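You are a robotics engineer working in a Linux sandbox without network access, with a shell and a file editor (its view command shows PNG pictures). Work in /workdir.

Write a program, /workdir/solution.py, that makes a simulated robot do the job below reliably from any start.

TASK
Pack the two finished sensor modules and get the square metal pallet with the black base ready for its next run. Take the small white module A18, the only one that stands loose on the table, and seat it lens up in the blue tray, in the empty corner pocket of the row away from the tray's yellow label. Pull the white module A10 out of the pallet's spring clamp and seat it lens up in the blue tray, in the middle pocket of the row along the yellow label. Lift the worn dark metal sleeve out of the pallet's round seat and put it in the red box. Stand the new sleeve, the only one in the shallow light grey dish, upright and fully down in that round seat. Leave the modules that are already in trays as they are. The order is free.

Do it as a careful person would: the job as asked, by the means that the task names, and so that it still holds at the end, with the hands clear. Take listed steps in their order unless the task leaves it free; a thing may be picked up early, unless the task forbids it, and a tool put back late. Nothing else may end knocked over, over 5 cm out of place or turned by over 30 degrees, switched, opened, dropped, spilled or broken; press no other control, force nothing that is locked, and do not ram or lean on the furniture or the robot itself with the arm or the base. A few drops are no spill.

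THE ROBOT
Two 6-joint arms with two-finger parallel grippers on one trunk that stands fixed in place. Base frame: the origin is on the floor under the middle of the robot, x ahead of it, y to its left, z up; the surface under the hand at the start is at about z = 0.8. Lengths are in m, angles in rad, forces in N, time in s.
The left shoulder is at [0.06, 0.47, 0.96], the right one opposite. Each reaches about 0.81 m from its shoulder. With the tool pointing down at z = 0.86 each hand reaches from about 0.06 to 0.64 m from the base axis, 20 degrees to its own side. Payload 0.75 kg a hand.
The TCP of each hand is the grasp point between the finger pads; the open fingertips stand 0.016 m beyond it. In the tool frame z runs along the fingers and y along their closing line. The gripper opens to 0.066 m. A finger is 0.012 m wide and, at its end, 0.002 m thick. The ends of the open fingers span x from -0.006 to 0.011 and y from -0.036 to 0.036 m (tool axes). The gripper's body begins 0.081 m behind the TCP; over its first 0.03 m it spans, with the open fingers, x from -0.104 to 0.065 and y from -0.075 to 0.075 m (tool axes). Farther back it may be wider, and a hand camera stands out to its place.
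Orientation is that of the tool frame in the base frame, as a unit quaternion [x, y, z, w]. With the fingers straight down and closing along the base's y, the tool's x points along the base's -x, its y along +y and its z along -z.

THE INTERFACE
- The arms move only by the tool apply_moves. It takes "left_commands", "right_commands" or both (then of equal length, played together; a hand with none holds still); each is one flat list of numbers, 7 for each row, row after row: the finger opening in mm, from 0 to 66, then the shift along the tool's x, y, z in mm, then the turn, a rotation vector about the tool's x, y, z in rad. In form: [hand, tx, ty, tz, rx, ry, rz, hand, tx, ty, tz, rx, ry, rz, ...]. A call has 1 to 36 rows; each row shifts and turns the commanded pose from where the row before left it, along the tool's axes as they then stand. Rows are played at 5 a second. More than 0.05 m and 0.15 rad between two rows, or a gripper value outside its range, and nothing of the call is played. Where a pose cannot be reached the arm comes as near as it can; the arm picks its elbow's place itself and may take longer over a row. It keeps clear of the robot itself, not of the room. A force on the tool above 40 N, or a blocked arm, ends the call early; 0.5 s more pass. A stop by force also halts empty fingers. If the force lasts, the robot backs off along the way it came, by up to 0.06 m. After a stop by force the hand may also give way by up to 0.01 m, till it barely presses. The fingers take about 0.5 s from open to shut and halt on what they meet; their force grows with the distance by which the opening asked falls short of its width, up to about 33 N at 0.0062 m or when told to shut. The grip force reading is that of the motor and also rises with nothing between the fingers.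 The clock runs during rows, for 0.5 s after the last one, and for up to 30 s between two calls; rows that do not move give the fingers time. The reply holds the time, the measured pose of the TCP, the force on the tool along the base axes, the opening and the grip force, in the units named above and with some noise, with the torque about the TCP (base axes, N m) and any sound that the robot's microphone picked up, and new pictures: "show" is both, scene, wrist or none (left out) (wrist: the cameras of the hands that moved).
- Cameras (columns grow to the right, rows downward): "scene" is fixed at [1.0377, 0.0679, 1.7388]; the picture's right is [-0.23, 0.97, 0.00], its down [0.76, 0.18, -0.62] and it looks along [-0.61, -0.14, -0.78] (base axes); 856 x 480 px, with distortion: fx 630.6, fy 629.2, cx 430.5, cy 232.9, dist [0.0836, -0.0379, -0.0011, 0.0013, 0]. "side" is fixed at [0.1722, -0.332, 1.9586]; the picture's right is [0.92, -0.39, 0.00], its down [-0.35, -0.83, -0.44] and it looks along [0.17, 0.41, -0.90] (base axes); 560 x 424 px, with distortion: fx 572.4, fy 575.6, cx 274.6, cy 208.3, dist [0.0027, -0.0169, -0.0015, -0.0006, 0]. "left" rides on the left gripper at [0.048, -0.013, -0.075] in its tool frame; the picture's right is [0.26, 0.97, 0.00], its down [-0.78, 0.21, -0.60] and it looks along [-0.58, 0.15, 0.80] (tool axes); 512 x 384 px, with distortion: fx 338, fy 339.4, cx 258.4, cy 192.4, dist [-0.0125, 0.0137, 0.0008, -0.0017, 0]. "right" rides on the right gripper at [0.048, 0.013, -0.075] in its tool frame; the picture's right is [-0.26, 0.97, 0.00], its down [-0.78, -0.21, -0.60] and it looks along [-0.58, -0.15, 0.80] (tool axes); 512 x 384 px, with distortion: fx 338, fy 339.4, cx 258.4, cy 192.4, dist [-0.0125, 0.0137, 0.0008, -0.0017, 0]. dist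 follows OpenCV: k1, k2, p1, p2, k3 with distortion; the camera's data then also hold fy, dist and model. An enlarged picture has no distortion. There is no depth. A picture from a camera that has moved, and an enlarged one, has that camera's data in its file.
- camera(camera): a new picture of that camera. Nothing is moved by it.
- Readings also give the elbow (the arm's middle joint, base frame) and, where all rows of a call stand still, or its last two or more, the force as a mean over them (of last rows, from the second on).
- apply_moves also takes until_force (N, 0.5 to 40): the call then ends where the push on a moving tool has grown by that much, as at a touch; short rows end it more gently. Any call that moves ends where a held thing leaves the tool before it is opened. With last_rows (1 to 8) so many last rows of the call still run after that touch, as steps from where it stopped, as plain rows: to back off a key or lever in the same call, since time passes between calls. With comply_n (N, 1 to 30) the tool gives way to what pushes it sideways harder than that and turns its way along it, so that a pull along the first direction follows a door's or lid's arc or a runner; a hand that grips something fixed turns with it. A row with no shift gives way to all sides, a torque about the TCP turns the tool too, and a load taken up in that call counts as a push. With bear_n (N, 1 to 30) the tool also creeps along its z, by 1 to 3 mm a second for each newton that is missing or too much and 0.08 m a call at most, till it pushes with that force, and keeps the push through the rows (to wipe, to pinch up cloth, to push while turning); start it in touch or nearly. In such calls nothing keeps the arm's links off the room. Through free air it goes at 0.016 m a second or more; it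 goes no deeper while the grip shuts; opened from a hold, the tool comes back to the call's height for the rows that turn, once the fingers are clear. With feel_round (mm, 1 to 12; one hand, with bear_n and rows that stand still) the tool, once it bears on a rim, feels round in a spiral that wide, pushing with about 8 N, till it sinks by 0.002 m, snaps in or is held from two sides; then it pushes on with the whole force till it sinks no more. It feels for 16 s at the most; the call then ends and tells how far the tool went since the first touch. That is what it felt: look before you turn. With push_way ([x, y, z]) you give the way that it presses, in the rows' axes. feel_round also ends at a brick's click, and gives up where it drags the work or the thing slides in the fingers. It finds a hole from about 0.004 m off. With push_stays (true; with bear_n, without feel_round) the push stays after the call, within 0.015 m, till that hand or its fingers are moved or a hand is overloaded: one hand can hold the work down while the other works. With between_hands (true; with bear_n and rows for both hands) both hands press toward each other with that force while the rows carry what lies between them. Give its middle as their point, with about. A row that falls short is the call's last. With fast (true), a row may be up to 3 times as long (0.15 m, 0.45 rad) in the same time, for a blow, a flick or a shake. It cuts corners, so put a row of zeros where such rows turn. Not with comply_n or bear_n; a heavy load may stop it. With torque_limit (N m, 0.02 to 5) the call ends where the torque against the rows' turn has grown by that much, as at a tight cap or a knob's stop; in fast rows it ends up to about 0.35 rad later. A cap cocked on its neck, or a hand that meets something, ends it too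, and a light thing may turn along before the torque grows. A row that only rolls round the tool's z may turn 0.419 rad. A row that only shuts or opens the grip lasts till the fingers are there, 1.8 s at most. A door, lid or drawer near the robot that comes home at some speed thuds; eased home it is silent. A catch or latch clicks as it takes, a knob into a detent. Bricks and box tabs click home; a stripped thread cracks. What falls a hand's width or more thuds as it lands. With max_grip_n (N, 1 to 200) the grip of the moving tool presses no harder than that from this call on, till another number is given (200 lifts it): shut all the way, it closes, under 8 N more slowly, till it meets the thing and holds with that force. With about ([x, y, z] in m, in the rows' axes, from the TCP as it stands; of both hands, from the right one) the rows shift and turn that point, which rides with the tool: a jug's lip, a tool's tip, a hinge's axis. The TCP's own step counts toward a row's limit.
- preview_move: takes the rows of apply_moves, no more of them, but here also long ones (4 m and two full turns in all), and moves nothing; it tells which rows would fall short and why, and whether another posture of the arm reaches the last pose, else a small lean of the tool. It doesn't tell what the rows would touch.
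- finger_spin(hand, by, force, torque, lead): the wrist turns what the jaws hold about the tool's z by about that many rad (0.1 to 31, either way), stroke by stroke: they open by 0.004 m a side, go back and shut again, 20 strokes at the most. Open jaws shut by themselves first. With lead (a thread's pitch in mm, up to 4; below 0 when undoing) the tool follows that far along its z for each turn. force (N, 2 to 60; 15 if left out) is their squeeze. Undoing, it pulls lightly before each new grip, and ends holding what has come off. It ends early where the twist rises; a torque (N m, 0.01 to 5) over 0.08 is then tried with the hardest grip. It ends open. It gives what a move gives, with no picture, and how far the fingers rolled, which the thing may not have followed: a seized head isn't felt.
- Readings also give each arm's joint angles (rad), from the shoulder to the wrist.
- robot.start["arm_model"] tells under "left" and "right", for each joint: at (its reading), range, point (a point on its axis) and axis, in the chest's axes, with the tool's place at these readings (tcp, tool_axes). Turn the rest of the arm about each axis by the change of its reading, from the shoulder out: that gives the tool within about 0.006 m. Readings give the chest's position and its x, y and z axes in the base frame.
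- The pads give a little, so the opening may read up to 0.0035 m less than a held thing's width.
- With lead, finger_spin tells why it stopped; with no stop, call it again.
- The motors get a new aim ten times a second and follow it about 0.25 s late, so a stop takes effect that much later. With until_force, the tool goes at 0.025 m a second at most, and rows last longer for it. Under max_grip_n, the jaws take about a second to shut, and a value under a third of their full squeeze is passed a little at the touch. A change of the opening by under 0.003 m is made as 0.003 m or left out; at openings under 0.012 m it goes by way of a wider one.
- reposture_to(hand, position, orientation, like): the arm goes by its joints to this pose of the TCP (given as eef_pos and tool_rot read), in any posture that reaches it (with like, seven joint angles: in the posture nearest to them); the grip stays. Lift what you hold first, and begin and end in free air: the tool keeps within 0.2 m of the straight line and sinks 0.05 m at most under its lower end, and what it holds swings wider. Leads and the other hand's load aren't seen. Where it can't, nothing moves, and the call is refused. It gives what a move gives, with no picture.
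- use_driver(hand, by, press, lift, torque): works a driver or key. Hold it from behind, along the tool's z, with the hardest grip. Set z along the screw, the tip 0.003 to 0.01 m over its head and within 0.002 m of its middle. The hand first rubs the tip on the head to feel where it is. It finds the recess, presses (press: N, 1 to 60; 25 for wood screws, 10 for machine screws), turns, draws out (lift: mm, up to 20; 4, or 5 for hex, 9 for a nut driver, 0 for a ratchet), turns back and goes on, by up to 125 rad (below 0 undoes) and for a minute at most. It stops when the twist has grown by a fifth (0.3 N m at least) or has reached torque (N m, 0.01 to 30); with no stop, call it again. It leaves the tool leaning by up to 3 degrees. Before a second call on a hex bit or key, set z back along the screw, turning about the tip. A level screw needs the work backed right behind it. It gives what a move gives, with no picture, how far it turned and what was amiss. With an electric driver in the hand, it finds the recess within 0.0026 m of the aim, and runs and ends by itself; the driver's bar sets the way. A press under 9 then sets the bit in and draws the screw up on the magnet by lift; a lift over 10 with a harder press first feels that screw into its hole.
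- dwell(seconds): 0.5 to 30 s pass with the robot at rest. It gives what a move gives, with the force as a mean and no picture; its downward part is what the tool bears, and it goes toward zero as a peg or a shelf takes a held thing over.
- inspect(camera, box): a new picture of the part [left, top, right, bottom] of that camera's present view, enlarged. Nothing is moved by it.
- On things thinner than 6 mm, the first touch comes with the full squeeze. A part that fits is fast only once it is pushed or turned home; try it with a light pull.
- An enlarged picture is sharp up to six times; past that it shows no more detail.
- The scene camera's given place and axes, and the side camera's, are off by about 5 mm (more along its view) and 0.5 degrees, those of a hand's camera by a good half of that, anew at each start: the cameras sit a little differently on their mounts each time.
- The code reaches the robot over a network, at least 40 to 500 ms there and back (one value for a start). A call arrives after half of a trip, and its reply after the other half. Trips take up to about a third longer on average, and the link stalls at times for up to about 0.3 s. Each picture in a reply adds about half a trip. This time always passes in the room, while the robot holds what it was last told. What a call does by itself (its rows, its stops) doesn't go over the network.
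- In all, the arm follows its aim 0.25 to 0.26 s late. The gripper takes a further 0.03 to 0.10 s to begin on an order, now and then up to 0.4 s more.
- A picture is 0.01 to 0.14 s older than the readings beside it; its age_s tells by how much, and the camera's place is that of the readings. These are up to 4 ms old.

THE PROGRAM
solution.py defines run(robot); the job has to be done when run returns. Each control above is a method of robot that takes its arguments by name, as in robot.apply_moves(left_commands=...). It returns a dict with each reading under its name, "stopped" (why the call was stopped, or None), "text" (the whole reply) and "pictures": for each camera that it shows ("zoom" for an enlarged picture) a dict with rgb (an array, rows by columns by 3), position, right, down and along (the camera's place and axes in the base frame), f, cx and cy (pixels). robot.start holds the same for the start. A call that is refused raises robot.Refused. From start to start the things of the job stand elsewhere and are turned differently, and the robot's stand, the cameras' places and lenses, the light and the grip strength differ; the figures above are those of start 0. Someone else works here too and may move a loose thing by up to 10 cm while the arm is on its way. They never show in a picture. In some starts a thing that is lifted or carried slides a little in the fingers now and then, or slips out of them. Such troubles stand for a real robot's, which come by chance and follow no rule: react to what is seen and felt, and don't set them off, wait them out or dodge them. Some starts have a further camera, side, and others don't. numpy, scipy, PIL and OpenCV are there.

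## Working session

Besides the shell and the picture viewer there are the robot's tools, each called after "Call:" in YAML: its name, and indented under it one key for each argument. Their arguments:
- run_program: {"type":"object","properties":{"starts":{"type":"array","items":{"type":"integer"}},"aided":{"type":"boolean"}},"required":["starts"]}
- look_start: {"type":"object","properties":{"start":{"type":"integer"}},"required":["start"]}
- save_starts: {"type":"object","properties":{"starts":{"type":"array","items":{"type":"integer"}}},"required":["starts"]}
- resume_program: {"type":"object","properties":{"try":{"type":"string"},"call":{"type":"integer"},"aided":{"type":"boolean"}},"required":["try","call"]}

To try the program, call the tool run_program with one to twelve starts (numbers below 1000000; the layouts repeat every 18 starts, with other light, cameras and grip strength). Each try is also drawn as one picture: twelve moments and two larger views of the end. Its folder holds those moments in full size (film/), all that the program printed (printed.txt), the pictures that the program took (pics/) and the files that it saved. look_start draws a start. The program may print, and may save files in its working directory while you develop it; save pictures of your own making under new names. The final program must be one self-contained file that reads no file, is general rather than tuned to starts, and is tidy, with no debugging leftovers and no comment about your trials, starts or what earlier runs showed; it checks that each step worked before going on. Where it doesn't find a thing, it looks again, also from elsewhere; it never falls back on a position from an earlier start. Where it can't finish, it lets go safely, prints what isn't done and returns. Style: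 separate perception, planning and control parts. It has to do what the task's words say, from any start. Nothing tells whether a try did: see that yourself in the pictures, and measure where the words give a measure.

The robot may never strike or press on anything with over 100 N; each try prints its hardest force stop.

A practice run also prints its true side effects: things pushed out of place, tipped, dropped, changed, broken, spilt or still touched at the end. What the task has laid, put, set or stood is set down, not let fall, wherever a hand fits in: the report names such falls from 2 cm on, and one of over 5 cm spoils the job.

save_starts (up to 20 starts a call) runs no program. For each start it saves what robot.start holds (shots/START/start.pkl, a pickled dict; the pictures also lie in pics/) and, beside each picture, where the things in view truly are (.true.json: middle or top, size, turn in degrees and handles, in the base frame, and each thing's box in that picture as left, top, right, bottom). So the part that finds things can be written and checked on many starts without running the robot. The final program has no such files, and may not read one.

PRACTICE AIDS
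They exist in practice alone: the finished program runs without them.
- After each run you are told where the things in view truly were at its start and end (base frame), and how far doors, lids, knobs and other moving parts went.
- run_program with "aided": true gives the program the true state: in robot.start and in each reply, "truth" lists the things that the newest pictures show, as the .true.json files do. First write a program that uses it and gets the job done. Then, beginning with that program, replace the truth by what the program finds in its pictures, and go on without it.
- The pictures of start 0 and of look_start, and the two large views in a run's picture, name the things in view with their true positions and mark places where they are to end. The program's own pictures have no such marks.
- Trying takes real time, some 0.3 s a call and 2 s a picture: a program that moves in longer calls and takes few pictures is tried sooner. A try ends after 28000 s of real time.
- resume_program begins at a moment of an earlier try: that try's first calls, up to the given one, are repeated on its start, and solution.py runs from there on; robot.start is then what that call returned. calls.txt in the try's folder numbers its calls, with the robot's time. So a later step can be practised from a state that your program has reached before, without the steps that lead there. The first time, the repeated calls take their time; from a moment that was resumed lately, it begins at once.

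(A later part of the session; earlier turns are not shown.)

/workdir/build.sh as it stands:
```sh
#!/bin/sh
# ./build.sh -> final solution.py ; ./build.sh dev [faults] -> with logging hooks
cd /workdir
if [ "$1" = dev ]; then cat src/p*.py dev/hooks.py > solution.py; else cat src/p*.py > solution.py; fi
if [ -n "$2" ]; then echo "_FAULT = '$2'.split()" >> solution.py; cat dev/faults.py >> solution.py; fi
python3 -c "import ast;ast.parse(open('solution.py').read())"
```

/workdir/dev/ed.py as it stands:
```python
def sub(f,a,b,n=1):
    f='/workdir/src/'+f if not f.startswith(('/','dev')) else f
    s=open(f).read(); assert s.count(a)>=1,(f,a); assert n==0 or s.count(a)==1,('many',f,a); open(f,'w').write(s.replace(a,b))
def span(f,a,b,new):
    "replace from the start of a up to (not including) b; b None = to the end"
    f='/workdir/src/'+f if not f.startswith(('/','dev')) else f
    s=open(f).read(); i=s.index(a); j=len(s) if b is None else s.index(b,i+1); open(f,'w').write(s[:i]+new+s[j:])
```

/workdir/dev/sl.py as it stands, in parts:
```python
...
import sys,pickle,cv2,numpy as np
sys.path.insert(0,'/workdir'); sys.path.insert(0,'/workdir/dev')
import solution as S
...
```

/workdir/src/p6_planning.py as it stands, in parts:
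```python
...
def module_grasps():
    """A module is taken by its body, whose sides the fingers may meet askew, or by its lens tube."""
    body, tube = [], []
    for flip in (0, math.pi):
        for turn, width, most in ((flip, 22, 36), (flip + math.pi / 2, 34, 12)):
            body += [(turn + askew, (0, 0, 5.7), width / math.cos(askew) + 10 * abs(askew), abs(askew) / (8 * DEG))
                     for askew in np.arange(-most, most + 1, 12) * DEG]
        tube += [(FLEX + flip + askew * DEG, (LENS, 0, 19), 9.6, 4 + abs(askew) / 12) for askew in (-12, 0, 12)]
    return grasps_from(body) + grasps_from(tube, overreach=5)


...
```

```bash
cd /workdir && python3 - <<'E'
import sys
sys.path.insert(0,'/workdir/dev')
from ed import *
sub('p6_planning.py','(0, 0, 5.7)','(0, 0, 4.8)')
E
./build.sh dev && grep -n "4.8)" solution.py
```

```text
1347:            body += [(turn + askew, (0, 0, 4.8), width / math.cos(askew) + 10 * abs(askew), abs(askew) / (8 * DEG))
```

Call:
run_program:
  starts: [85,86,87,88,89,90,91,92,93,94,95,96]
  aided: true

```text
start 85: the program ran to its end; ended at 301 s after 89 calls; force stops 0; side effects: none; picture: runs/023_start85/film.png
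truly, at the start (base frame, m): sensor module middle [0.427, -0.081, 0.814], turned 25.0 degrees; blue module tray back right pocket top [0.351, -0.174, 0.805], turned -90.0 degrees; sensor module middle [0.284, 0.076, 0.872], turned -90.0 degrees; blue module tray front middle pocket top [0.297, -0.12, 0.805], turned -90.0 degrees; worn lens sleeve middle [0.335, 0.092, 0.858], turned -90.0 degrees; red reject box middle [0.347, 0.353, 0.817], turned -57.0 degrees; lens sleeve middle [0.509, 0.135, 0.815], turned -90.0 degrees; round pallet seat top [0.335, 0.092, 0.847], turned -90.0 degrees; workpiece pallet middle [0.314, 0.08, 0.835], turned -90.0 degrees; nest jaw middle [0.294, 0.045, 0.852], slid to 0.0004 (shut 0.0, open 0.006); sensor module middle [0.351, -0.066, 0.819], turned -90.0 degrees; blue module tray middle [0.324, -0.12, 0.807], turned -90.0 degrees; sleeve dish middle [0.509, 0.135, 0.808], turned -86.0 degrees; pressure knob middle [0.585, 0.32, 0.866], turned to 0.0 degrees (shut -90.0, open 45.0); hex key middle [0.614, 0.12, 0.802], turned -78.0 degrees; air valve lever middle [0.585, 0.421, 0.865], turned to 0.0 degrees (shut 0.0, open 90.0)
truly, at the end (base frame, m): sensor module middle [0.351, -0.174, 0.819], turned 90.0 degrees; blue module tray back right pocket top [0.351, -0.174, 0.805], turned -90.0 degrees; sensor module middle [0.298, -0.12, 0.819], turned 90.0 degrees; blue module tray front middle pocket top [0.297, -0.12, 0.805], turned -90.0 degrees; worn lens sleeve middle [0.344, 0.351, 0.815], turned -86.0 degrees; red reject box middle [0.347, 0.353, 0.817], turned -57.0 degrees; lens sleeve middle [0.334, 0.092, 0.858], turned -86.0 degrees; round pallet seat top [0.335, 0.092, 0.847], turned -90.0 degrees; sensor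 module middle [0.512, -0.373, 0.819], turned -89.0 degrees; sensor module middle [0.511, -0.319, 0.819], turned -89.0 degrees; sensor module middle [0.513, -0.427, 0.819], turned -89.0 degrees; blue module tray middle [0.324, -0.12, 0.807], turned -90.0 degrees; workpiece pallet middle [0.314, 0.08, 0.835], turned -90.0 degrees; air valve lever middle [0.585, 0.421, 0.865], turned to 0.0 degrees (shut 0.0, open 90.0); pressure knob middle [0.585, 0.32, 0.866], turned to 0.0 degrees (shut -90.0, open 45.0); black module tray middle [0.539, -0.372, 0.807], turned -89.0 degrees
truly, parts that move: nest jaw slides from 0 (shut) to 6 (open) mm: 0.4 at the start, -0 to 0.6 on the way, -0 at the end; pressure knob turns from -90 (shut) to 45 (open) degrees: 0 at the start, 0 to 0 on the way, 0 at the end; air valve lever turns from 0 (shut) to 90 (open) degrees: 0 at the start, 0 to 0 on the way, 0 at the end; alcohol dispenser dish slides from 0 (shut) to 5 (open) mm: -0 at the start, -0 to -0 on the way, -0 at the end

start 86: the program ran to its end; ended at 461 s after 133 calls; force stops 0; side effects: none; picture: runs/023_start86/film.png
truly, at the start (base frame, m): sensor module middle [0.564, 0.03, 0.814], turned 163.0 degrees; blue module tray back right pocket top [0.47, -0.174, 0.805], turned -90.0 degrees; sensor module middle [0.403, 0.076, 0.872], turned -90.0 degrees; blue module tray front middle pocket top [0.416, -0.12, 0.805], turned -90.0 degrees; worn lens sleeve middle [0.454, 0.092, 0.858], turned -90.0 degrees; red reject box middle [0.396, 0.267, 0.817], turned -92.0 degrees; lens sleeve middle [0.628, 0.135, 0.815], turned -90.0 degrees; round pallet seat top [0.454, 0.092, 0.847], turned -90.0 degrees; blue module tray middle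 [0.443, -0.12, 0.807], turned -90.0 degrees; nest jaw middle [0.413, 0.045, 0.852], slid to 0.0004 (shut 0.0, open 0.006); sensor module middle [0.47, -0.066, 0.819], turned -90.0 degrees; workpiece pallet middle [0.433, 0.08, 0.835], turned -90.0 degrees; pressure knob middle [0.585, 0.32, 0.866], turned to 0.0 degrees (shut -90.0, open 45.0); sensor module middle [0.63, -0.319, 0.819], turned -88.0 degrees; air valve lever middle [0.585, 0.421, 0.865], turned to 0.0 degrees (shut 0.0, open 90.0); sleeve dish middle [0.628, 0.135, 0.808], turned -86.0 degrees
truly, at the end (base frame, m): sensor module middle [0.471, -0.176, 0.819], turned 89.0 degrees; blue module tray back right pocket top [0.47, -0.176, 0.805], turned -90.0 degrees; sensor module middle [0.417, -0.122, 0.819], turned -90.0 degrees; blue module tray front middle pocket top [0.416, -0.122, 0.805], turned -90.0 degrees; worn lens sleeve middle [0.392, 0.267, 0.815], turned -107.0 degrees; red reject box middle [0.396, 0.267, 0.817], turned -92.0 degrees; lens sleeve middle [0.455, 0.092, 0.858], turned -164.0 degrees; round pallet seat top [0.454, 0.092, 0.847], turned -90.0 degrees; air valve lever middle [0.585, 0.421, 0.865], turned to 0.0 degrees (shut 0.0, open 90.0); pressure knob middle [0.585, 0.32, 0.866], turned to 0.0 degrees (shut -90.0, open 45.0); trim dial middle [0.55, -0.518, 0.849], turned to 0.0 degrees (shut -90.0, open 90.0); alcohol dispenser dish middle [0.565, 0.55, 0.863], slid to -0.0 (shut 0.0, open 0.005); blue module tray middle [0.443, -0.122, 0.807], turned -90.0 degrees; workpiece pallet middle [0.433, 0.08, 0.835], turned -90.0 degrees; nest jaw middle [0.413, 0.045, 0.852], slid to -0.0 (shut 0.0, open 0.006); alcohol dispenser middle [0.565, 0.55, 0.827], turned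 -90.0 degrees
truly, parts that move: nest jaw slides from 0 (shut) to 6 (open) mm: 0.4 at the start, -0 to 0.6 on the way, -0 at the end; pressure knob turns from -90 (shut) to 45 (open) degrees: 0 at the start, 0 to 0 on the way, 0 at the end; air valve lever turns from 0 (shut) to 90 (open) degrees: 0 at the start, 0 to 0 on the way, 0 at the end; alcohol dispenser dish slides from 0 (shut) to 5 (open) mm: -0 at the start, -0 to -0 on the way, -0 at the end; trim dial turns from -90 (shut) to 90 (open) degrees: 0 at the start, 0 to 0 on the way, 0 at the end
new is not where it was

start 87: the program ran to its end; ended at 398 s after 113 calls; force stops 0; side effects: none; picture: runs/023_start87/film.png
truly, at the start (base frame, m): sensor module middle [0.642, -0.106, 0.814], turned 128.0 degrees; blue module tray back right pocket top [0.444, -0.324, 0.805], turned -90.0 degrees; sensor module middle [0.377, -0.074, 0.872], turned -90.0 degrees; blue module tray front middle pocket top [0.39, -0.27, 0.805], turned -90.0 degrees; worn lens sleeve middle [0.428, -0.058, 0.858], turned -90.0 degrees; red reject box middle [0.303, 0.13, 0.817], turned -139.0 degrees; lens sleeve middle [0.602, -0.015, 0.815], turned -90.0 degrees; round pallet seat top [0.428, -0.058, 0.847], turned -90.0 degrees; nest jaw middle [0.387, -0.105, 0.852], slid to 0.0004 (shut 0.0, open 0.006); blue module tray middle [0.417, -0.27, 0.807], turned -90.0 degrees; sensor module middle [0.444, -0.216, 0.819], turned -90.0 degrees; workpiece pallet middle [0.407, -0.07, 0.835], turned -90.0 degrees; pressure knob middle [0.585, 0.17, 0.866], turned to 0.0 degrees (shut -90.0, open 45.0); sensor module middle [0.604, -0.469, 0.819], turned -88.0 degrees; sleeve dish middle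 [0.602, -0.015, 0.808], turned -86.0 degrees; air valve lever middle [0.585, 0.271, 0.865], turned to 0.0 degrees (shut 0.0, open 90.0)
truly, at the end (base frame, m): sensor module middle [0.443, -0.324, 0.819], turned 90.0 degrees; blue module tray back right pocket top [0.444, -0.324, 0.805], turned -90.0 degrees; sensor module middle [0.389, -0.27, 0.819], turned -90.0 degrees; blue module tray front middle pocket top [0.39, -0.27, 0.805], turned -90.0 degrees; worn lens sleeve middle [0.299, 0.129, 0.815], turned -35.0 degrees; red reject box middle [0.303, 0.13, 0.817], turned -140.0 degrees; lens sleeve middle [0.428, -0.058, 0.858], turned -33.0 degrees; round pallet seat top [0.428, -0.058, 0.847], turned -90.0 degrees; blue module tray middle [0.417, -0.27, 0.807], turned -90.0 degrees; sensor module middle [0.444, -0.216, 0.819], turned -90.0 degrees; nest jaw middle [0.387, -0.105, 0.852], slid to -0.0 (shut 0.0, open 0.006); alcohol dispenser dish middle [0.565, 0.4, 0.863], slid to -0.0 (shut 0.0, open 0.005); alcohol dispenser middle [0.565, 0.4, 0.827], turned -90.0 degrees; air valve lever middle [0.585, 0.271, 0.865], turned to 0.0 degrees (shut 0.0, open 90.0); foam cleaning sponge middle [0.56, 0.48, 0.813]; workpiece pallet middle [0.407, -0.07, 0.835], turned -90.0 degrees
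truly, parts that move: nest jaw slides from 0 (shut) to 6 (open) mm: 0.4 at the start, -0 to 0.6 on the way, -0 at the end; pressure knob turns from -90 (shut) to 45 (open) degrees: 0 at the start, 0 to 0 on the way, 0 at the end; air valve lever turns from 0 (shut) to 90 (open) degrees: 0 at the start, 0 to 0 on the way, 0 at the end; alcohol dispenser dish slides from 0 (shut) to 5 (open) mm: -0 at the start, -0 to -0 on the way, -0 at the end; pallet stopper slides from 0 (shut) to 12 (open) mm: -0 at the start, -0 to -0 on the way, -0 at the end

start 88: the program ran to its end; ended at 398 s after 117 calls; force stops 0; side effects: none; picture: runs/023_start88/film.png
truly, at the start (base frame, m): sensor module middle [0.551, 0.007, 0.814], turned -52.0 degrees; blue module tray back right pocket top [0.476, -0.074, 0.805], turned -90.0 degrees; sensor module middle [0.409, 0.176, 0.872], turned -90.0 degrees; blue module tray front middle pocket top [0.422, -0.02, 0.805], turned -90.0 degrees; worn lens sleeve middle [0.46, 0.192, 0.858], turned -90.0 degrees; red reject box middle [0.374, 0.375, 0.817], turned 125.0 degrees; lens sleeve middle [0.634, 0.235, 0.815], turned -90.0 degrees; round pallet seat top [0.46, 0.192, 0.847], turned -90.0 degrees; feed button middle [0.594, -0.655, 0.855], slid to -0.0 (shut 0.0, open 0.003); return button middle [0.594, -0.602, 0.855], slid to -0.0 (shut 0.0, open 0.003); emergency stop button middle [0.61, -0.722, 0.881], slid to 0.0 (shut 0.0, open 0.007); nest jaw middle [0.419, 0.145, 0.852], slid to 0.0004 (shut 0.0, open 0.006); workpiece pallet middle [0.439, 0.18, 0.835], turned -90.0 degrees; test button middle [0.592, -0.505, 0.843], slid to -0.0 (shut 0.0, open 0.003); nest switch middle [0.645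, -0.6, 0.861], turned to 0.0 degrees (shut 0.0, open 90.0); store button middle [0.592, -0.472, 0.843], slid to -0.0 (shut 0.0, open 0.003)
truly, at the end (base frame, m): sensor module middle [0.476, -0.073, 0.819], turned -90.0 degrees; blue module tray back right pocket top [0.476, -0.074, 0.805], turned -90.0 degrees; sensor module middle [0.422, -0.019, 0.819], turned 90.0 degrees; blue module tray front middle pocket top [0.422, -0.02, 0.805], turned -90.0 degrees; worn lens sleeve middle [0.371, 0.373, 0.815], turned -100.0 degrees; red reject box middle [0.374, 0.375, 0.817], turned 125.0 degrees; lens sleeve middle [0.459, 0.192, 0.858], turned -89.0 degrees; round pallet seat top [0.46, 0.192, 0.847], turned -90.0 degrees; nest jaw middle [0.419, 0.145, 0.852], slid to -0.0 (shut 0.0, open 0.006); workpiece pallet middle [0.439, 0.18, 0.835], turned -90.0 degrees; trim dial middle [0.6, -0.418, 0.849], turned to 0.0 degrees (shut -90.0, open 90.0); store button middle [0.592, -0.472, 0.843], slid to -0.0 (shut 0.0, open 0.003); test button middle [0.592, -0.505, 0.843], slid to -0.0 (shut 0.0, open 0.003); pressure knob middle [0.635, 0.42, 0.866], turned to 0.0 degrees (shut -90.0, open 45.0)
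truly, parts that move: feed button slides from 0 (shut) to 3 (open) mm: -0 at the start, -0 to -0 on the way, -0 at the end; return button slides from 0 (shut) to 3 (open) mm: -0 at the start, -0 to -0 on the way, -0 at the end; emergency stop button slides from 0 (shut) to 7 (open) mm: 0 at the start, 0 to 0 on the way, 0 at the end; nest jaw slides from 0 (shut) to 6 (open) mm: 0.4 at the start, -0 to 0.5 on the way, -0 at the end; test button slides from 0 (shut) to 3 (open) mm: -0 at the start, -0 to -0 on the way, -0 at the end; nest switch turns from 0 (shut) to 90 (open) degrees: 0 at the start, 0 to 0 on the way, 0 at the end; store button slides from 0 (shut) to 3 (open) mm: -0 at the start, -0 to -0 on the way, -0 at the end; trim dial turns from -90 (shut) to 90 (open) degrees: 0 at the start, 0 to 0 on the way, 0 at the end
A18 is not where it was

start 89: the program ran to its end; ended at 344 s after 109 calls; force stops 0; side effects: none; picture: runs/023_start89/film.png
truly, at the start (base frame, m): sensor module middle [0.602, -0.24, 0.814], turned -74.0 degrees; blue module tray back right pocket top [0.482, -0.224, 0.805], turned -90.0 degrees; sensor module middle [0.415, 0.026, 0.872], turned -90.0 degrees; blue module tray front middle pocket top [0.428, -0.17, 0.805], turned -90.0 degrees; worn lens sleeve middle [0.466, 0.042, 0.858], turned -90.0 degrees; red reject box middle [0.528, 0.284, 0.817], turned -178.0 degrees; lens sleeve middle [0.64, 0.085, 0.815], turned -90.0 degrees; round pallet seat top [0.466, 0.042, 0.847], turned -90.0 degrees; nest jaw middle [0.425, -0.005, 0.852], slid to 0.0004 (shut 0.0, open 0.006); workpiece pallet middle [0.445, 0.03, 0.835], turned -90.0 degrees; return button middle [0.644, -0.752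, 0.855], slid to -0.0 (shut 0.0, open 0.003); feed button middle [0.644, -0.805, 0.855], slid to -0.0 (shut 0.0, open 0.003); test button middle [0.642, -0.655, 0.843], slid to -0.0 (shut 0.0, open 0.003); sensor module middle [0.482, -0.116, 0.819], turned -90.0 degrees; store button middle [0.642, -0.622, 0.843], slid to -0.0 (shut 0.0, open 0.003); emergency stop button middle [0.66, -0.872, 0.881], slid to 0.0 (shut 0.0, open 0.007)
truly, at the end (base frame, m): sensor module middle [0.481, -0.226, 0.819], turned -90.0 degrees; blue module tray back right pocket top [0.482, -0.226, 0.805], turned -90.0 degrees; sensor module middle [0.428, -0.171, 0.819], turned -90.0 degrees; blue module tray front middle pocket top [0.428, -0.172, 0.805], turned -90.0 degrees; worn lens sleeve middle [0.524, 0.284, 0.815], turned -72.0 degrees; red reject box middle [0.528, 0.284, 0.817], turned -178.0 degrees; lens sleeve middle [0.466, 0.041, 0.858], turned -142.0 degrees; round pallet seat top [0.466, 0.042, 0.847], turned -90.0 degrees; blue module tray middle [0.455, -0.172, 0.807], turned -90.0 degrees; sensor module middle [0.482, -0.118, 0.819], turned -90.0 degrees
truly, parts that move: nest jaw slides from 0 (shut) to 6 (open) mm: 0.4 at the start, -0 to 0.7 on the way, -0 at the end; return button slides from 0 (shut) to 3 (open) mm: -0 at the start, -0 to -0 on the way, -0 at the end; feed button slides from 0 (shut) to 3 (open) mm: -0 at the start, -0 to -0 on the way, -0 at the end; test button slides from 0 (shut) to 3 (open) mm: -0 at the start, -0 to -0 on the way, -0 at the end; store button slides from 0 (shut) to 3 (open) mm: -0 at the start, -0 to -0 on the way, -0 at the end; emergency stop button slides from 0 (shut) to 7 (open) mm: 0 at the start, 0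 to 0 on the way, 0 at the end; trim dial turns from -90 (shut) to 90 (open) degrees: 0 at the start, 0 to 0 on the way, 0 at the end; nest switch turns from 0 (shut) to 90 (open) degrees: 0 at the start, 0 to 0 on the way, 0 at the end

start 90: the program ran to its end; ended at 365 s after 103 calls; force stops 0; side effects: none; picture: runs/023_start90/film.png
truly, at the start (base frame, m): sensor module middle [0.564, -0.031, 0.814], turned 37.0 degrees; blue module tray back right pocket top [0.448, -0.124, 0.805], turned -90.0 degrees; sensor module middle [0.381, 0.126, 0.872], turned -90.0 degrees; blue module tray front middle pocket top [0.394, -0.07, 0.805], turned -90.0 degrees; worn lens sleeve middle [0.432, 0.142, 0.858], turned -90.0 degrees; red reject box middle [0.408, 0.353, 0.817], turned -44.0 degrees; lens sleeve middle [0.606, 0.185, 0.815], turned -90.0 degrees; round pallet seat top [0.432, 0.142, 0.847], turned -90.0 degrees; nest jaw middle [0.391, 0.095, 0.852], slid to 0.0004 (shut 0.0, open 0.006); workpiece pallet middle [0.411, 0.13, 0.835], turned -90.0 degrees; return button middle [0.544, -0.652, 0.855], slid to -0.0 (shut 0.0, open 0.003); feed button middle [0.544, -0.705, 0.855], slid to -0.0 (shut 0.0, open 0.003); emergency stop button middle [0.56, -0.772, 0.881], slid to 0.0 (shut 0.0, open 0.007); test button middle [0.542, -0.555, 0.843], slid to -0.0 (shut 0.0, open 0.003); nest switch middle [0.595, -0.65, 0.861], turned to 0.0 degrees (shut 0.0, open 90.0); pressure knob middle [0.585, 0.37, 0.866], turned to 0.0 degrees (shut -90.0, open 45.0)
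truly, at the end (base frame, m): sensor module middle [0.451, -0.123, 0.819], turned 88.0 degrees; blue module tray back right pocket top [0.452, -0.123, 0.805], turned -89.0 degrees; sensor module middle [0.397, -0.07, 0.819], turned 91.0 degrees; blue module tray front middle pocket top [0.397, -0.07, 0.805], turned -89.0 degrees; worn lens sleeve middle [0.403, 0.351, 0.815], turned -73.0 degrees; red reject box middle [0.408, 0.353, 0.817], turned -44.0 degrees; lens sleeve middle [0.432, 0.141, 0.858], turned -81.0 degrees; round pallet seat top [0.432, 0.142, 0.847], turned -90.0 degrees; workpiece pallet middle [0.411, 0.13, 0.835], turned -90.0 degrees; trim dial middle [0.55, -0.468, 0.849], turned to 0.0 degrees (shut -90.0, open 90.0); nest jaw middle [0.391, 0.095, 0.852], slid to -0.0 (shut 0.0, open 0.006); pressure knob middle [0.585, 0.37, 0.866], turned to 0.0 degrees (shut -90.0, open 45.0); store button middle [0.542, -0.522, 0.843], slid to -0.0 (shut 0.0, open 0.003); air valve lever middle [0.585, 0.471, 0.865], turned to 0.0 degrees (shut 0.0, open 90.0); test button middle [0.542, -0.555, 0.843], slid to -0.0 (shut 0.0, open 0.003)
truly, parts that move: nest jaw slides from 0 (shut) to 6 (open) mm: 0.4 at the start, -0 to 0.6 on the way, -0 at the end; return button slides from 0 (shut) to 3 (open) mm: -0 at the start, -0 to -0 on the way, -0 at the end; feed button slides from 0 (shut) to 3 (open) mm: -0 at the start, -0 to -0 on the way, -0 at the end; emergency stop button slides from 0 (shut) to 7 (open) mm: 0 at the start, 0 to 0 on the way, 0 at the end; test button slides from 0 (shut) to 3 (open) mm: -0 at the start, -0 to -0 on the way, -0 at the end; nest switch turns from 0 (shut) to 90 (open) degrees: 0 at the start, 0 to 0 on the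 way, 0 at the end; pressure knob turns from -90 (shut) to 45 (open) degrees: 0 at the start, 0 to 0 on the way, 0 at the end; main switch turns from 0 (shut) to 90 (open) degrees: 90 at the start, 90 to 90 on the way, 90 at the end

start 91: the program ran to its end; ended at 419 s after 133 calls; force stops 1, the hardest at 42 N; side effects: none; picture: runs/023_start91/film.png
truly, at the start (base frame, m): sensor module middle [0.602, 0.039, 0.814], turned -76.0 degrees; blue module tray back right pocket top [0.362, -0.124, 0.805], turned -90.0 degrees; sensor module middle [0.295, 0.126, 0.872], turned -90.0 degrees; blue module tray front middle pocket top [0.308, -0.07, 0.805], turned -90.0 degrees; worn lens sleeve middle [0.346, 0.142, 0.858], turned -90.0 degrees; red reject box middle [0.323, 0.372, 0.817], turned -167.0 degrees; lens sleeve middle [0.52, 0.185, 0.815], turned -90.0 degrees; round pallet seat top [0.346, 0.142, 0.847], turned -90.0 degrees; blue module tray middle [0.335, -0.07, 0.807], turned -90.0 degrees; sensor module middle [0.362, -0.016, 0.819], turned -90.0 degrees; nest jaw middle [0.305, 0.095, 0.852], slid to 0.0004 (shut 0.0, open 0.006); workpiece pallet middle [0.325, 0.13, 0.835], turned -90.0 degrees; sleeve dish middle [0.52, 0.185, 0.808], turned -86.0 degrees; sensor module middle [0.522, -0.269, 0.819], turned -88.0 degrees; pressure knob middle [0.585, 0.37, 0.866], turned to 0.0 degrees (shut -90.0, open 45.0); sensor module middle [0.576, -0.267, 0.819], turned -88.0 degrees
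truly, at the end (base frame, m): sensor module middle [0.362, -0.123, 0.819], turned -90.0 degrees; blue module tray back right pocket top [0.362, -0.123, 0.805], turned -90.0 degrees; sensor module middle [0.308, -0.069, 0.819], turned -90.0 degrees; blue module tray front middle pocket top [0.308, -0.069, 0.805], turned -90.0 degrees; worn lens sleeve middle [0.372, 0.097, 0.854], turned -42.0 degrees; red reject box middle [0.324, 0.37, 0.817], turned -167.0 degrees; lens sleeve middle [0.52, 0.185, 0.815], turned -90.0 degrees; round pallet seat top [0.346, 0.142, 0.847], turned -90.0 degrees; workpiece pallet middle [0.325, 0.13, 0.835], turned -90.0 degrees; nest jaw middle [0.305, 0.095, 0.852], slid to -0.0 (shut 0.0, open 0.006); sensor module middle [0.524, -0.377, 0.819], turned -88.0 degrees; sensor module middle [0.523, -0.323, 0.819], turned -88.0 degrees; trim dial middle [0.55, -0.468, 0.849], turned to 0.0 degrees (shut -90.0, open 90.0); pressure knob middle [0.585, 0.37, 0.866], turned to 0.0 degrees (shut -90.0, open 45.0); sensor module middle [0.522, -0.269, 0.819], turned -88.0 degrees; store button middle [0.542, -0.522, 0.843], slid to -0.0 (shut 0.0, open 0.003)
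truly, parts that move: nest jaw slides from 0 (shut) to 6 (open) mm: 0.4 at the start, -0 to 0.6 on the way, -0 at the end; pressure knob turns from -90 (shut) to 45 (open) degrees: 0 at the start, 0 to 0 on the way, 0 at the end; trim dial turns from -90 (shut) to 90 (open) degrees: 0 at the start, 0 to 0 on the way, 0 at the end; store button slides from 0 (shut) to 3 (open) mm: -0 at the start, -0 to -0 on the way, -0 at the end; air valve lever turns from 0 (shut) to 90 (open) degrees: 0 at the start, 0 to 0 on the way, 0 at the end
the left arm did not get there (stopped in row 3 (left hand): the force on the tool passed its limit at 42 N (the readings are from after the stop); the commanded pose is now the measured one)
worn is not where it was
there is no way to bring worn to its place
the round seat is not free
there is no way to bring worn to its place
the round seat is not free
Not done: the worn sleeve in the red box
Not done: the new sleeve in the round seat

start 92: the program ran to its end; ended at 326 s after 96 calls; force stops 0; side effects: none; picture: runs/023_start92/film.png
truly, at the start (base frame, m): sensor module middle [0.517, -0.031, 0.814], turned 176.0 degrees; blue module tray back right pocket top [0.369, -0.124, 0.805], turned -90.0 degrees; sensor module middle [0.302, 0.126, 0.872], turned -90.0 degrees; blue module tray front middle pocket top [0.315, -0.07, 0.805], turned -90.0 degrees; worn lens sleeve middle [0.353, 0.142, 0.858], turned -90.0 degrees; red reject box middle [0.418, 0.42, 0.817], turned 123.0 degrees; lens sleeve middle [0.527, 0.185, 0.815], turned -90.0 degrees; round pallet seat top [0.353, 0.142, 0.847], turned -90.0 degrees; sensor module middle [0.369, -0.016, 0.819], turned -90.0 degrees; nest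 jaw middle [0.312, 0.095, 0.852], slid to 0.0004 (shut 0.0, open 0.006); blue module tray middle [0.342, -0.07, 0.807], turned -90.0 degrees; workpiece pallet middle [0.332, 0.13, 0.835], turned -90.0 degrees; sleeve dish middle [0.527, 0.185, 0.808], turned -86.0 degrees; sensor module middle [0.529, -0.269, 0.819], turned -88.0 degrees; sensor module middle [0.583, -0.267, 0.819], turned -88.0 degrees; hex key middle [0.632, 0.17, 0.802], turned -78.0 degrees
truly, at the end (base frame, m): sensor module middle [0.367, -0.125, 0.819], turned -91.0 degrees; blue module tray back right pocket top [0.367, -0.125, 0.805], turned -91.0 degrees; sensor module middle [0.314, -0.071, 0.819], turned -90.0 degrees; blue module tray front middle pocket top [0.314, -0.071, 0.805], turned -91.0 degrees; worn lens sleeve middle [0.413, 0.418, 0.815], turned -87.0 degrees; red reject box middle [0.418, 0.42, 0.817], turned 123.0 degrees; lens sleeve middle [0.353, 0.142, 0.858], turned -86.0 degrees; round pallet seat top [0.353, 0.142, 0.847], turned -90.0 degrees; workpiece pallet middle [0.332, 0.13, 0.835], turned -90.0 degrees; nest jaw middle [0.312, 0.095, 0.852], slid to -0.0 (shut 0.0, open 0.006); trim dial middle [0.55, -0.468, 0.849], turned to 0.0 degrees (shut -90.0, open 90.0); sensor module middle [0.531, -0.377, 0.819], turned -88.0 degrees; pressure knob middle [0.585, 0.37, 0.866], turned to 0.0 degrees (shut -90.0, open 45.0); sensor module middle [0.53, -0.323, 0.819], turned -88.0 degrees; air valve lever middle [0.585, 0.471, 0.865], turned to 0.0 degrees (shut 0.0, open 90.0); store button middle [0.542, -0.522, 0.843], slid to -0.0 (shut 0.0, open 0.003)
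truly, parts that move: nest jaw slides from 0 (shut) to 6 (open) mm: 0.4 at the start, -0 to 0.6 on the way, -0 at the end; pressure knob turns from -90 (shut) to 45 (open) degrees: 0 at the start, 0 to 0 on the way, 0 at the end; air valve lever turns from 0 (shut) to 90 (open) degrees: 0 at the start, 0 to 0 on the way, 0 at the end; trim dial turns from -90 (shut) to 90 (open) degrees: 0 at the start, 0 to 0 on the way, 0 at the end; store button slides from 0 (shut) to 3 (open) mm: -0 at the start, -0 to -0 on the way, -0 at the end; alcohol dispenser dish slides from 0 (shut) to 5 (open) mm: -0 at the start, -0 to -0 on the way, -0 at the end
the fingers did not close on A10

start 93: the program ran to its end; ended at 337 s after 101 calls; force stops 0; side effects: none; picture: runs/023_start93/film.png
truly, at the start (base frame, m): sensor module middle [0.484, -0.002, 0.814], turned 19.0 degrees; blue module tray back right pocket top [0.327, -0.124, 0.805], turned -90.0 degrees; sensor module middle [0.26, 0.126, 0.872], turned -90.0 degrees; blue module tray front middle pocket top [0.273, -0.07, 0.805], turned -90.0 degrees; worn lens sleeve middle [0.311, 0.142, 0.858], turned -90.0 degrees; red reject box middle [0.317, 0.416, 0.817], turned 7.0 degrees; lens sleeve middle [0.485, 0.185, 0.815], turned -90.0 degrees; round pallet seat top [0.311, 0.142, 0.847], turned -90.0 degrees; return button middle [0.494, -0.652, 0.855], slid to -0.0 (shut 0.0, open 0.003); feed button middle [0.494, -0.705, 0.855], slid to -0.0 (shut 0.0, open 0.003); test button middle [0.492, -0.555, 0.843], slid to -0.0 (shut 0.0, open 0.003); nest switch middle [0.545, -0.65, 0.861], turned to 0.0 degrees (shut 0.0, open 90.0); emergency stop button middle [0.51, -0.772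, 0.881], slid to 0.0 (shut 0.0, open 0.007); store button middle [0.492, -0.522, 0.843], slid to -0.0 (shut 0.0, open 0.003); trim dial middle [0.5, -0.468, 0.849], turned to 0.0 degrees (shut -90.0, open 90.0); main switch middle [0.6, -0.772, 0.862], turned to 90.0 degrees (shut 0.0, open 90.0)
truly, at the end (base frame, m): sensor module middle [0.324, -0.123, 0.819], turned -91.0 degrees; blue module tray back right pocket top [0.323, -0.124, 0.805], turned -91.0 degrees; sensor module middle [0.27, -0.069, 0.819], turned -91.0 degrees; blue module tray front middle pocket top [0.27, -0.069, 0.805], turned -91.0 degrees; worn lens sleeve middle [0.315, 0.415, 0.815], turned -47.0 degrees; red reject box middle [0.317, 0.416, 0.817], turned 7.0 degrees; lens sleeve middle [0.31, 0.142, 0.858], turned -82.0 degrees; round pallet seat top [0.311, 0.142, 0.847], turned -90.0 degrees; pressure knob middle [0.535, 0.37, 0.866], turned to 0.0 degrees (shut -90.0, open 45.0); trim dial middle [0.5, -0.468, 0.849], turned to 0.0 degrees (shut -90.0, open 90.0); workpiece pallet middle [0.29, 0.13, 0.835], turned -90.0 degrees; air valve lever middle [0.535, 0.471, 0.865], turned to 0.0 degrees (shut 0.0, open 90.0); sensor module middle [0.488, -0.323, 0.819], turned -89.0 degrees; nest jaw middle [0.27, 0.095, 0.852], slid to -0.0 (shut 0.0, open 0.006); store button middle [0.492, -0.522, 0.843], slid to -0.0 (shut 0.0, open 0.003); sensor module middle [0.487, -0.269, 0.819], turned -89.0 degrees
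truly, parts that move: return button slides from 0 (shut) to 3 (open) mm: -0 at the start, -0 to -0 on the way, -0 at the end; feed button slides from 0 (shut) to 3 (open) mm: -0 at the start, -0 to -0 on the way, -0 at the end; test button slides from 0 (shut) to 3 (open) mm: -0 at the start, -0 to -0 on the way, -0 at the end; nest switch turns from 0 (shut) to 90 (open) degrees: 0 at the start, 0 to 0 on the way, 0 at the end; emergency stop button slides from 0 (shut) to 7 (open) mm: 0 at the start, 0 to 0 on the way, 0 at the end; store button slides from 0 (shut) to 3 (open) mm: -0 at the start, -0 to -0 on the way, -0 at the end; trim dial turns from -90 (shut) to 90 (open) degrees: 0 at the start, 0 to 0 on the way, 0 at the end; main switch turns from 0 (shut) to 90 (open) degrees: 90 at the start, 90 to 90 on the way, 90 at the end
new is not where it was

start 94: the program ran to its end; ended at 376 s after 113 calls; force stops 0; side effects: none; picture: runs/023_start94/film.png
truly, at the start (base frame, m): sensor module middle [0.45, 0.037, 0.814], turned -74.0 degrees; blue module tray back right pocket top [0.363, -0.124, 0.805], turned -90.0 degrees; sensor module middle [0.296, 0.126, 0.872], turned -90.0 degrees; blue module tray front middle pocket top [0.309, -0.07, 0.805], turned -90.0 degrees; worn lens sleeve middle [0.347, 0.142, 0.858], turned -90.0 degrees; red reject box middle [0.334, 0.365, 0.817], turned -112.0 degrees; lens sleeve middle [0.521, 0.185, 0.815], turned -90.0 degrees; round pallet seat top [0.347, 0.142, 0.847], turned -90.0 degrees; nest jaw middle [0.306, 0.095, 0.852], slid to 0.0004 (shut 0.0, open 0.006); workpiece pallet middle [0.326, 0.13, 0.835], turned -90.0 degrees; sensor module middle [0.363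, -0.016, 0.819], turned -90.0 degrees; blue module tray middle [0.336, -0.07, 0.807], turned -90.0 degrees; sleeve dish middle [0.521, 0.185, 0.808], turned -86.0 degrees; pressure knob middle [0.585, 0.37, 0.866], turned to 0.0 degrees (shut -90.0, open 45.0); sensor module middle [0.523, -0.269, 0.819], turned -88.0 degrees; hex key middle [0.626, 0.17, 0.802], turned -78.0 degrees
truly, at the end (base frame, m): sensor module middle [0.363, -0.122, 0.819], turned -90.0 degrees; blue module tray back right pocket top [0.363, -0.123, 0.805], turned -90.0 degrees; sensor module middle [0.309, -0.068, 0.819], turned -90.0 degrees; blue module tray front middle pocket top [0.309, -0.069, 0.805], turned -90.0 degrees; worn lens sleeve middle [0.331, 0.365, 0.815], turned -7.0 degrees; red reject box middle [0.334, 0.365, 0.817], turned -112.0 degrees; lens sleeve middle [0.347, 0.141, 0.858], turned -90.0 degrees; round pallet seat top [0.347, 0.142, 0.847], turned -90.0 degrees; workpiece pallet middle [0.326, 0.13, 0.835], turned -90.0 degrees; nest jaw middle [0.306, 0.095, 0.852], slid to -0.0 (shut 0.0, open 0.006); sensor module middle [0.525, -0.377, 0.819], turned -88.0 degrees; trim dial middle [0.55, -0.468, 0.849], turned to 0.0 degrees (shut -90.0, open 90.0); sensor module middle [0.524, -0.323, 0.819], turned -88.0 degrees; sensor module middle [0.523, -0.269, 0.819], turned -88.0 degrees; store button middle [0.542, -0.522, 0.843], slid to -0.0 (shut 0.0, open 0.003); black module tray middle [0.551, -0.322, 0.807], turned -88.0 degrees
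truly, parts that move: nest jaw slides from 0 (shut) to 6 (open) mm: 0.4 at the start, -0 to 0.9 on the way, -0 at the end; pressure knob turns from -90 (shut) to 45 (open) degrees: 0 at the start, 0 to 0 on the way, 0 at the end; air valve lever turns from 0 (shut) to 90 (open) degrees: 0 at the start, 0 to 0 on the way, 0 at the end; trim dial turns from -90 (shut) to 90 (open) degrees: 0 at the start, 0 to 0 on the way, 0 at the end; store button slides from 0 (shut) to 3 (open) mm: -0 at the start, -0 to -0 on the way, -0 at the end

start 95: the program ran to its end; ended at 468 s after 133 calls; force stops 0; side effects: none; picture: runs/023_start95/film.png
truly, at the start (base frame, m): sensor module middle [0.575, 0.077, 0.814], turned 3.0 degrees; blue module tray back right pocket top [0.425, -0.124, 0.805], turned -90.0 degrees; sensor module middle [0.358, 0.126, 0.872], turned -90.0 degrees; blue module tray front middle pocket top [0.371, -0.07, 0.805], turned -90.0 degrees; worn lens sleeve middle [0.409, 0.142, 0.858], turned -90.0 degrees; red reject box middle [0.312, 0.339, 0.817], turned -100.0 degrees; lens sleeve middle [0.583, 0.185, 0.815], turned -90.0 degrees; round pallet seat top [0.409, 0.142, 0.847], turned -90.0 degrees; pressure knob middle [0.535, 0.37, 0.866], turned to 0.0 degrees (shut -90.0, open 45.0); air valve lever middle [0.535, 0.471, 0.865], turned to 0.0 degrees (shut 0.0, open 90.0); nest jaw middle [0.368, 0.095, 0.852], slid to 0.0004 (shut 0.0, open 0.006); blue module tray middle [0.398, -0.07, 0.807], turned -90.0 degrees; sensor module middle [0.425, -0.016, 0.819], turned -90.0 degrees; workpiece pallet middle [0.388, 0.13, 0.835], turned -90.0 degrees; alcohol dispenser dish middle [0.515, 0.6, 0.863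], slid to -0.0 (shut 0.0, open 0.005); sleeve dish middle [0.583, 0.185, 0.808], turned -86.0 degrees
truly, at the end (base frame, m): sensor module middle [0.425, -0.123, 0.819], turned 91.0 degrees; blue module tray back right pocket top [0.425, -0.124, 0.805], turned -90.0 degrees; sensor module middle [0.371, -0.07, 0.819], turned -90.0 degrees; blue module tray front middle pocket top [0.371, -0.07, 0.805], turned -90.0 degrees; worn lens sleeve middle [0.309, 0.338, 0.815], turned -129.0 degrees; red reject box middle [0.312, 0.339, 0.817], turned -100.0 degrees; lens sleeve middle [0.408, 0.142, 0.858], turned -91.0 degrees; round pallet seat top [0.409, 0.142, 0.847], turned -90.0 degrees; pressure knob middle [0.535, 0.37, 0.866], turned to 0.0 degrees (shut -90.0, open 45.0); trim dial middle [0.5, -0.468, 0.849], turned to 0.0 degrees (shut -90.0, open 90.0); air valve lever middle [0.535, 0.471, 0.865], turned to 0.0 degrees (shut 0.0, open 90.0); store button middle [0.492, -0.522, 0.843], slid to -0.0 (shut 0.0, open 0.003); workpiece pallet middle [0.388, 0.13, 0.835], turned -90.0 degrees; nest jaw middle [0.368, 0.095, 0.852], slid to -0.0 (shut 0.0, open 0.006); test button middle [0.492, -0.555, 0.843], slid to -0.0 (shut 0.0, open 0.003); alcohol dispenser dish middle [0.515, 0.6, 0.863], slid to -0.0 (shut 0.0, open 0.005)
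truly, parts that move: pressure knob turns from -90 (shut) to 45 (open) degrees: 0 at the start, 0 to 0 on the way, 0 at the end; air valve lever turns from 0 (shut) to 90 (open) degrees: 0 at the start, 0 to 0 on the way, 0 at the end; nest jaw slides from 0 (shut) to 6 (open) mm: 0.4 at the start, -0 to 0.6 on the way, -0 at the end; alcohol dispenser dish slides from 0 (shut) to 5 (open) mm: -0 at the start, -0 to -0 on the way, -0 at the end; trim dial turns from -90 (shut) to 90 (open) degrees: 0 at the start, 0 to 0 on the way, 0 at the end; store button slides from 0 (shut) to 3 (open) mm: -0 at the start, -0 to -0 on the way, -0 at the end; test button slides from 0 (shut) to 3 (open) mm: -0 at the start, -0 to -0 on the way, -0 at the end; right spares door turns from 0 (shut) to 110 (open) degrees: 0 at the start, 0 to 0 on the way, 0 at the end
A10 is not where it was

start 96: the program ran to its end; ended at 330 s after 95 calls; force stops 0; side effects: none; picture: runs/023_start96/film.png
truly, at the start (base frame, m): sensor module middle [0.493, -0.086, 0.814], turned 79.0 degrees; blue module tray back right pocket top [0.348, -0.074, 0.805], turned -90.0 degrees; sensor module middle [0.281, 0.176, 0.872], turned -90.0 degrees; blue module tray front middle pocket top [0.294, -0.02, 0.805], turned -90.0 degrees; worn lens sleeve middle [0.332, 0.192, 0.858], turned -90.0 degrees; red reject box middle [0.363, 0.466, 0.817], turned 84.0 degrees; lens sleeve middle [0.506, 0.235, 0.815], turned -90.0 degrees; round pallet seat top [0.332, 0.192, 0.847], turned -90.0 degrees; nest jaw middle [0.291, 0.145, 0.852], slid to 0.0004 (shut 0.0, open 0.006); sensor module middle [0.348, 0.034, 0.819], turned -90.0 degrees; blue module tray middle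 [0.321, -0.02, 0.807], turned -90.0 degrees; workpiece pallet middle [0.311, 0.18, 0.835], turned -90.0 degrees; sleeve dish middle [0.506, 0.235, 0.808], turned -86.0 degrees; pressure knob middle [0.585, 0.42, 0.866], turned to 0.0 degrees (shut -90.0, open 45.0); sensor module middle [0.508, -0.219, 0.819], turned -89.0 degrees; air valve lever middle [0.585, 0.521, 0.865], turned to 0.0 degrees (shut 0.0, open 90.0)
truly, at the end (base frame, m): sensor module middle [0.347, -0.073, 0.819], turned 90.0 degrees; blue module tray back right pocket top [0.348, -0.073, 0.805], turned -90.0 degrees; sensor module middle [0.293, -0.02, 0.819], turned -90.0 degrees; blue module tray front middle pocket top [0.294, -0.019, 0.805], turned -90.0 degrees; worn lens sleeve middle [0.36, 0.466, 0.815], turned 25.0 degrees; red reject box middle [0.363, 0.466, 0.817], turned 84.0 degrees; lens sleeve middle [0.333, 0.191, 0.858], turned -88.0 degrees; round pallet seat top [0.332, 0.192, 0.847], turned -90.0 degrees; workpiece pallet middle [0.311, 0.18, 0.835], turned -90.0 degrees; nest jaw middle [0.291, 0.145, 0.852], slid to -0.0 (shut 0.0, open 0.006); sensor module middle [0.51, -0.327, 0.819], turned -89.0 degrees; trim dial middle [0.55, -0.418, 0.849], turned to 0.0 degrees (shut -90.0, open 90.0); sensor module middle [0.509, -0.273, 0.819], turned -89.0 degrees; store button middle [0.542, -0.472, 0.843], slid to -0.0 (shut 0.0, open 0.003); pressure knob middle [0.585, 0.42, 0.866], turned to 0.0 degrees (shut -90.0, open 45.0); test button middle [0.542, -0.505, 0.843], slid to -0.0 (shut 0.0, open 0.003)
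truly, parts that move: nest jaw slides from 0 (shut) to 6 (open) mm: 0.4 at the start, -0 to 0.5 on the way, -0 at the end; pressure knob turns from -90 (shut) to 45 (open) degrees: 0 at the start, 0 to 0 on the way, 0 at the end; air valve lever turns from 0 (shut) to 90 (open) degrees: 0 at the start, 0 to 0 on the way, 0 at the end; trim dial turns from -90 (shut) to 90 (open) degrees: 0 at the start, 0 to 0 on the way, 0 at the end; store button slides from 0 (shut) to 3 (open) mm: -0 at the start, -0 to -0 on the way, -0 at the end; test button slides from 0 (shut) to 3 (open) mm: -0 at the start, -0 to -0 on the way, -0 at the end; alcohol dispenser dish slides from 0 (shut) to 5 (open) mm: -0 at the start, -0 to -0 on the way, -0 at the end
A18 is not where it was
```

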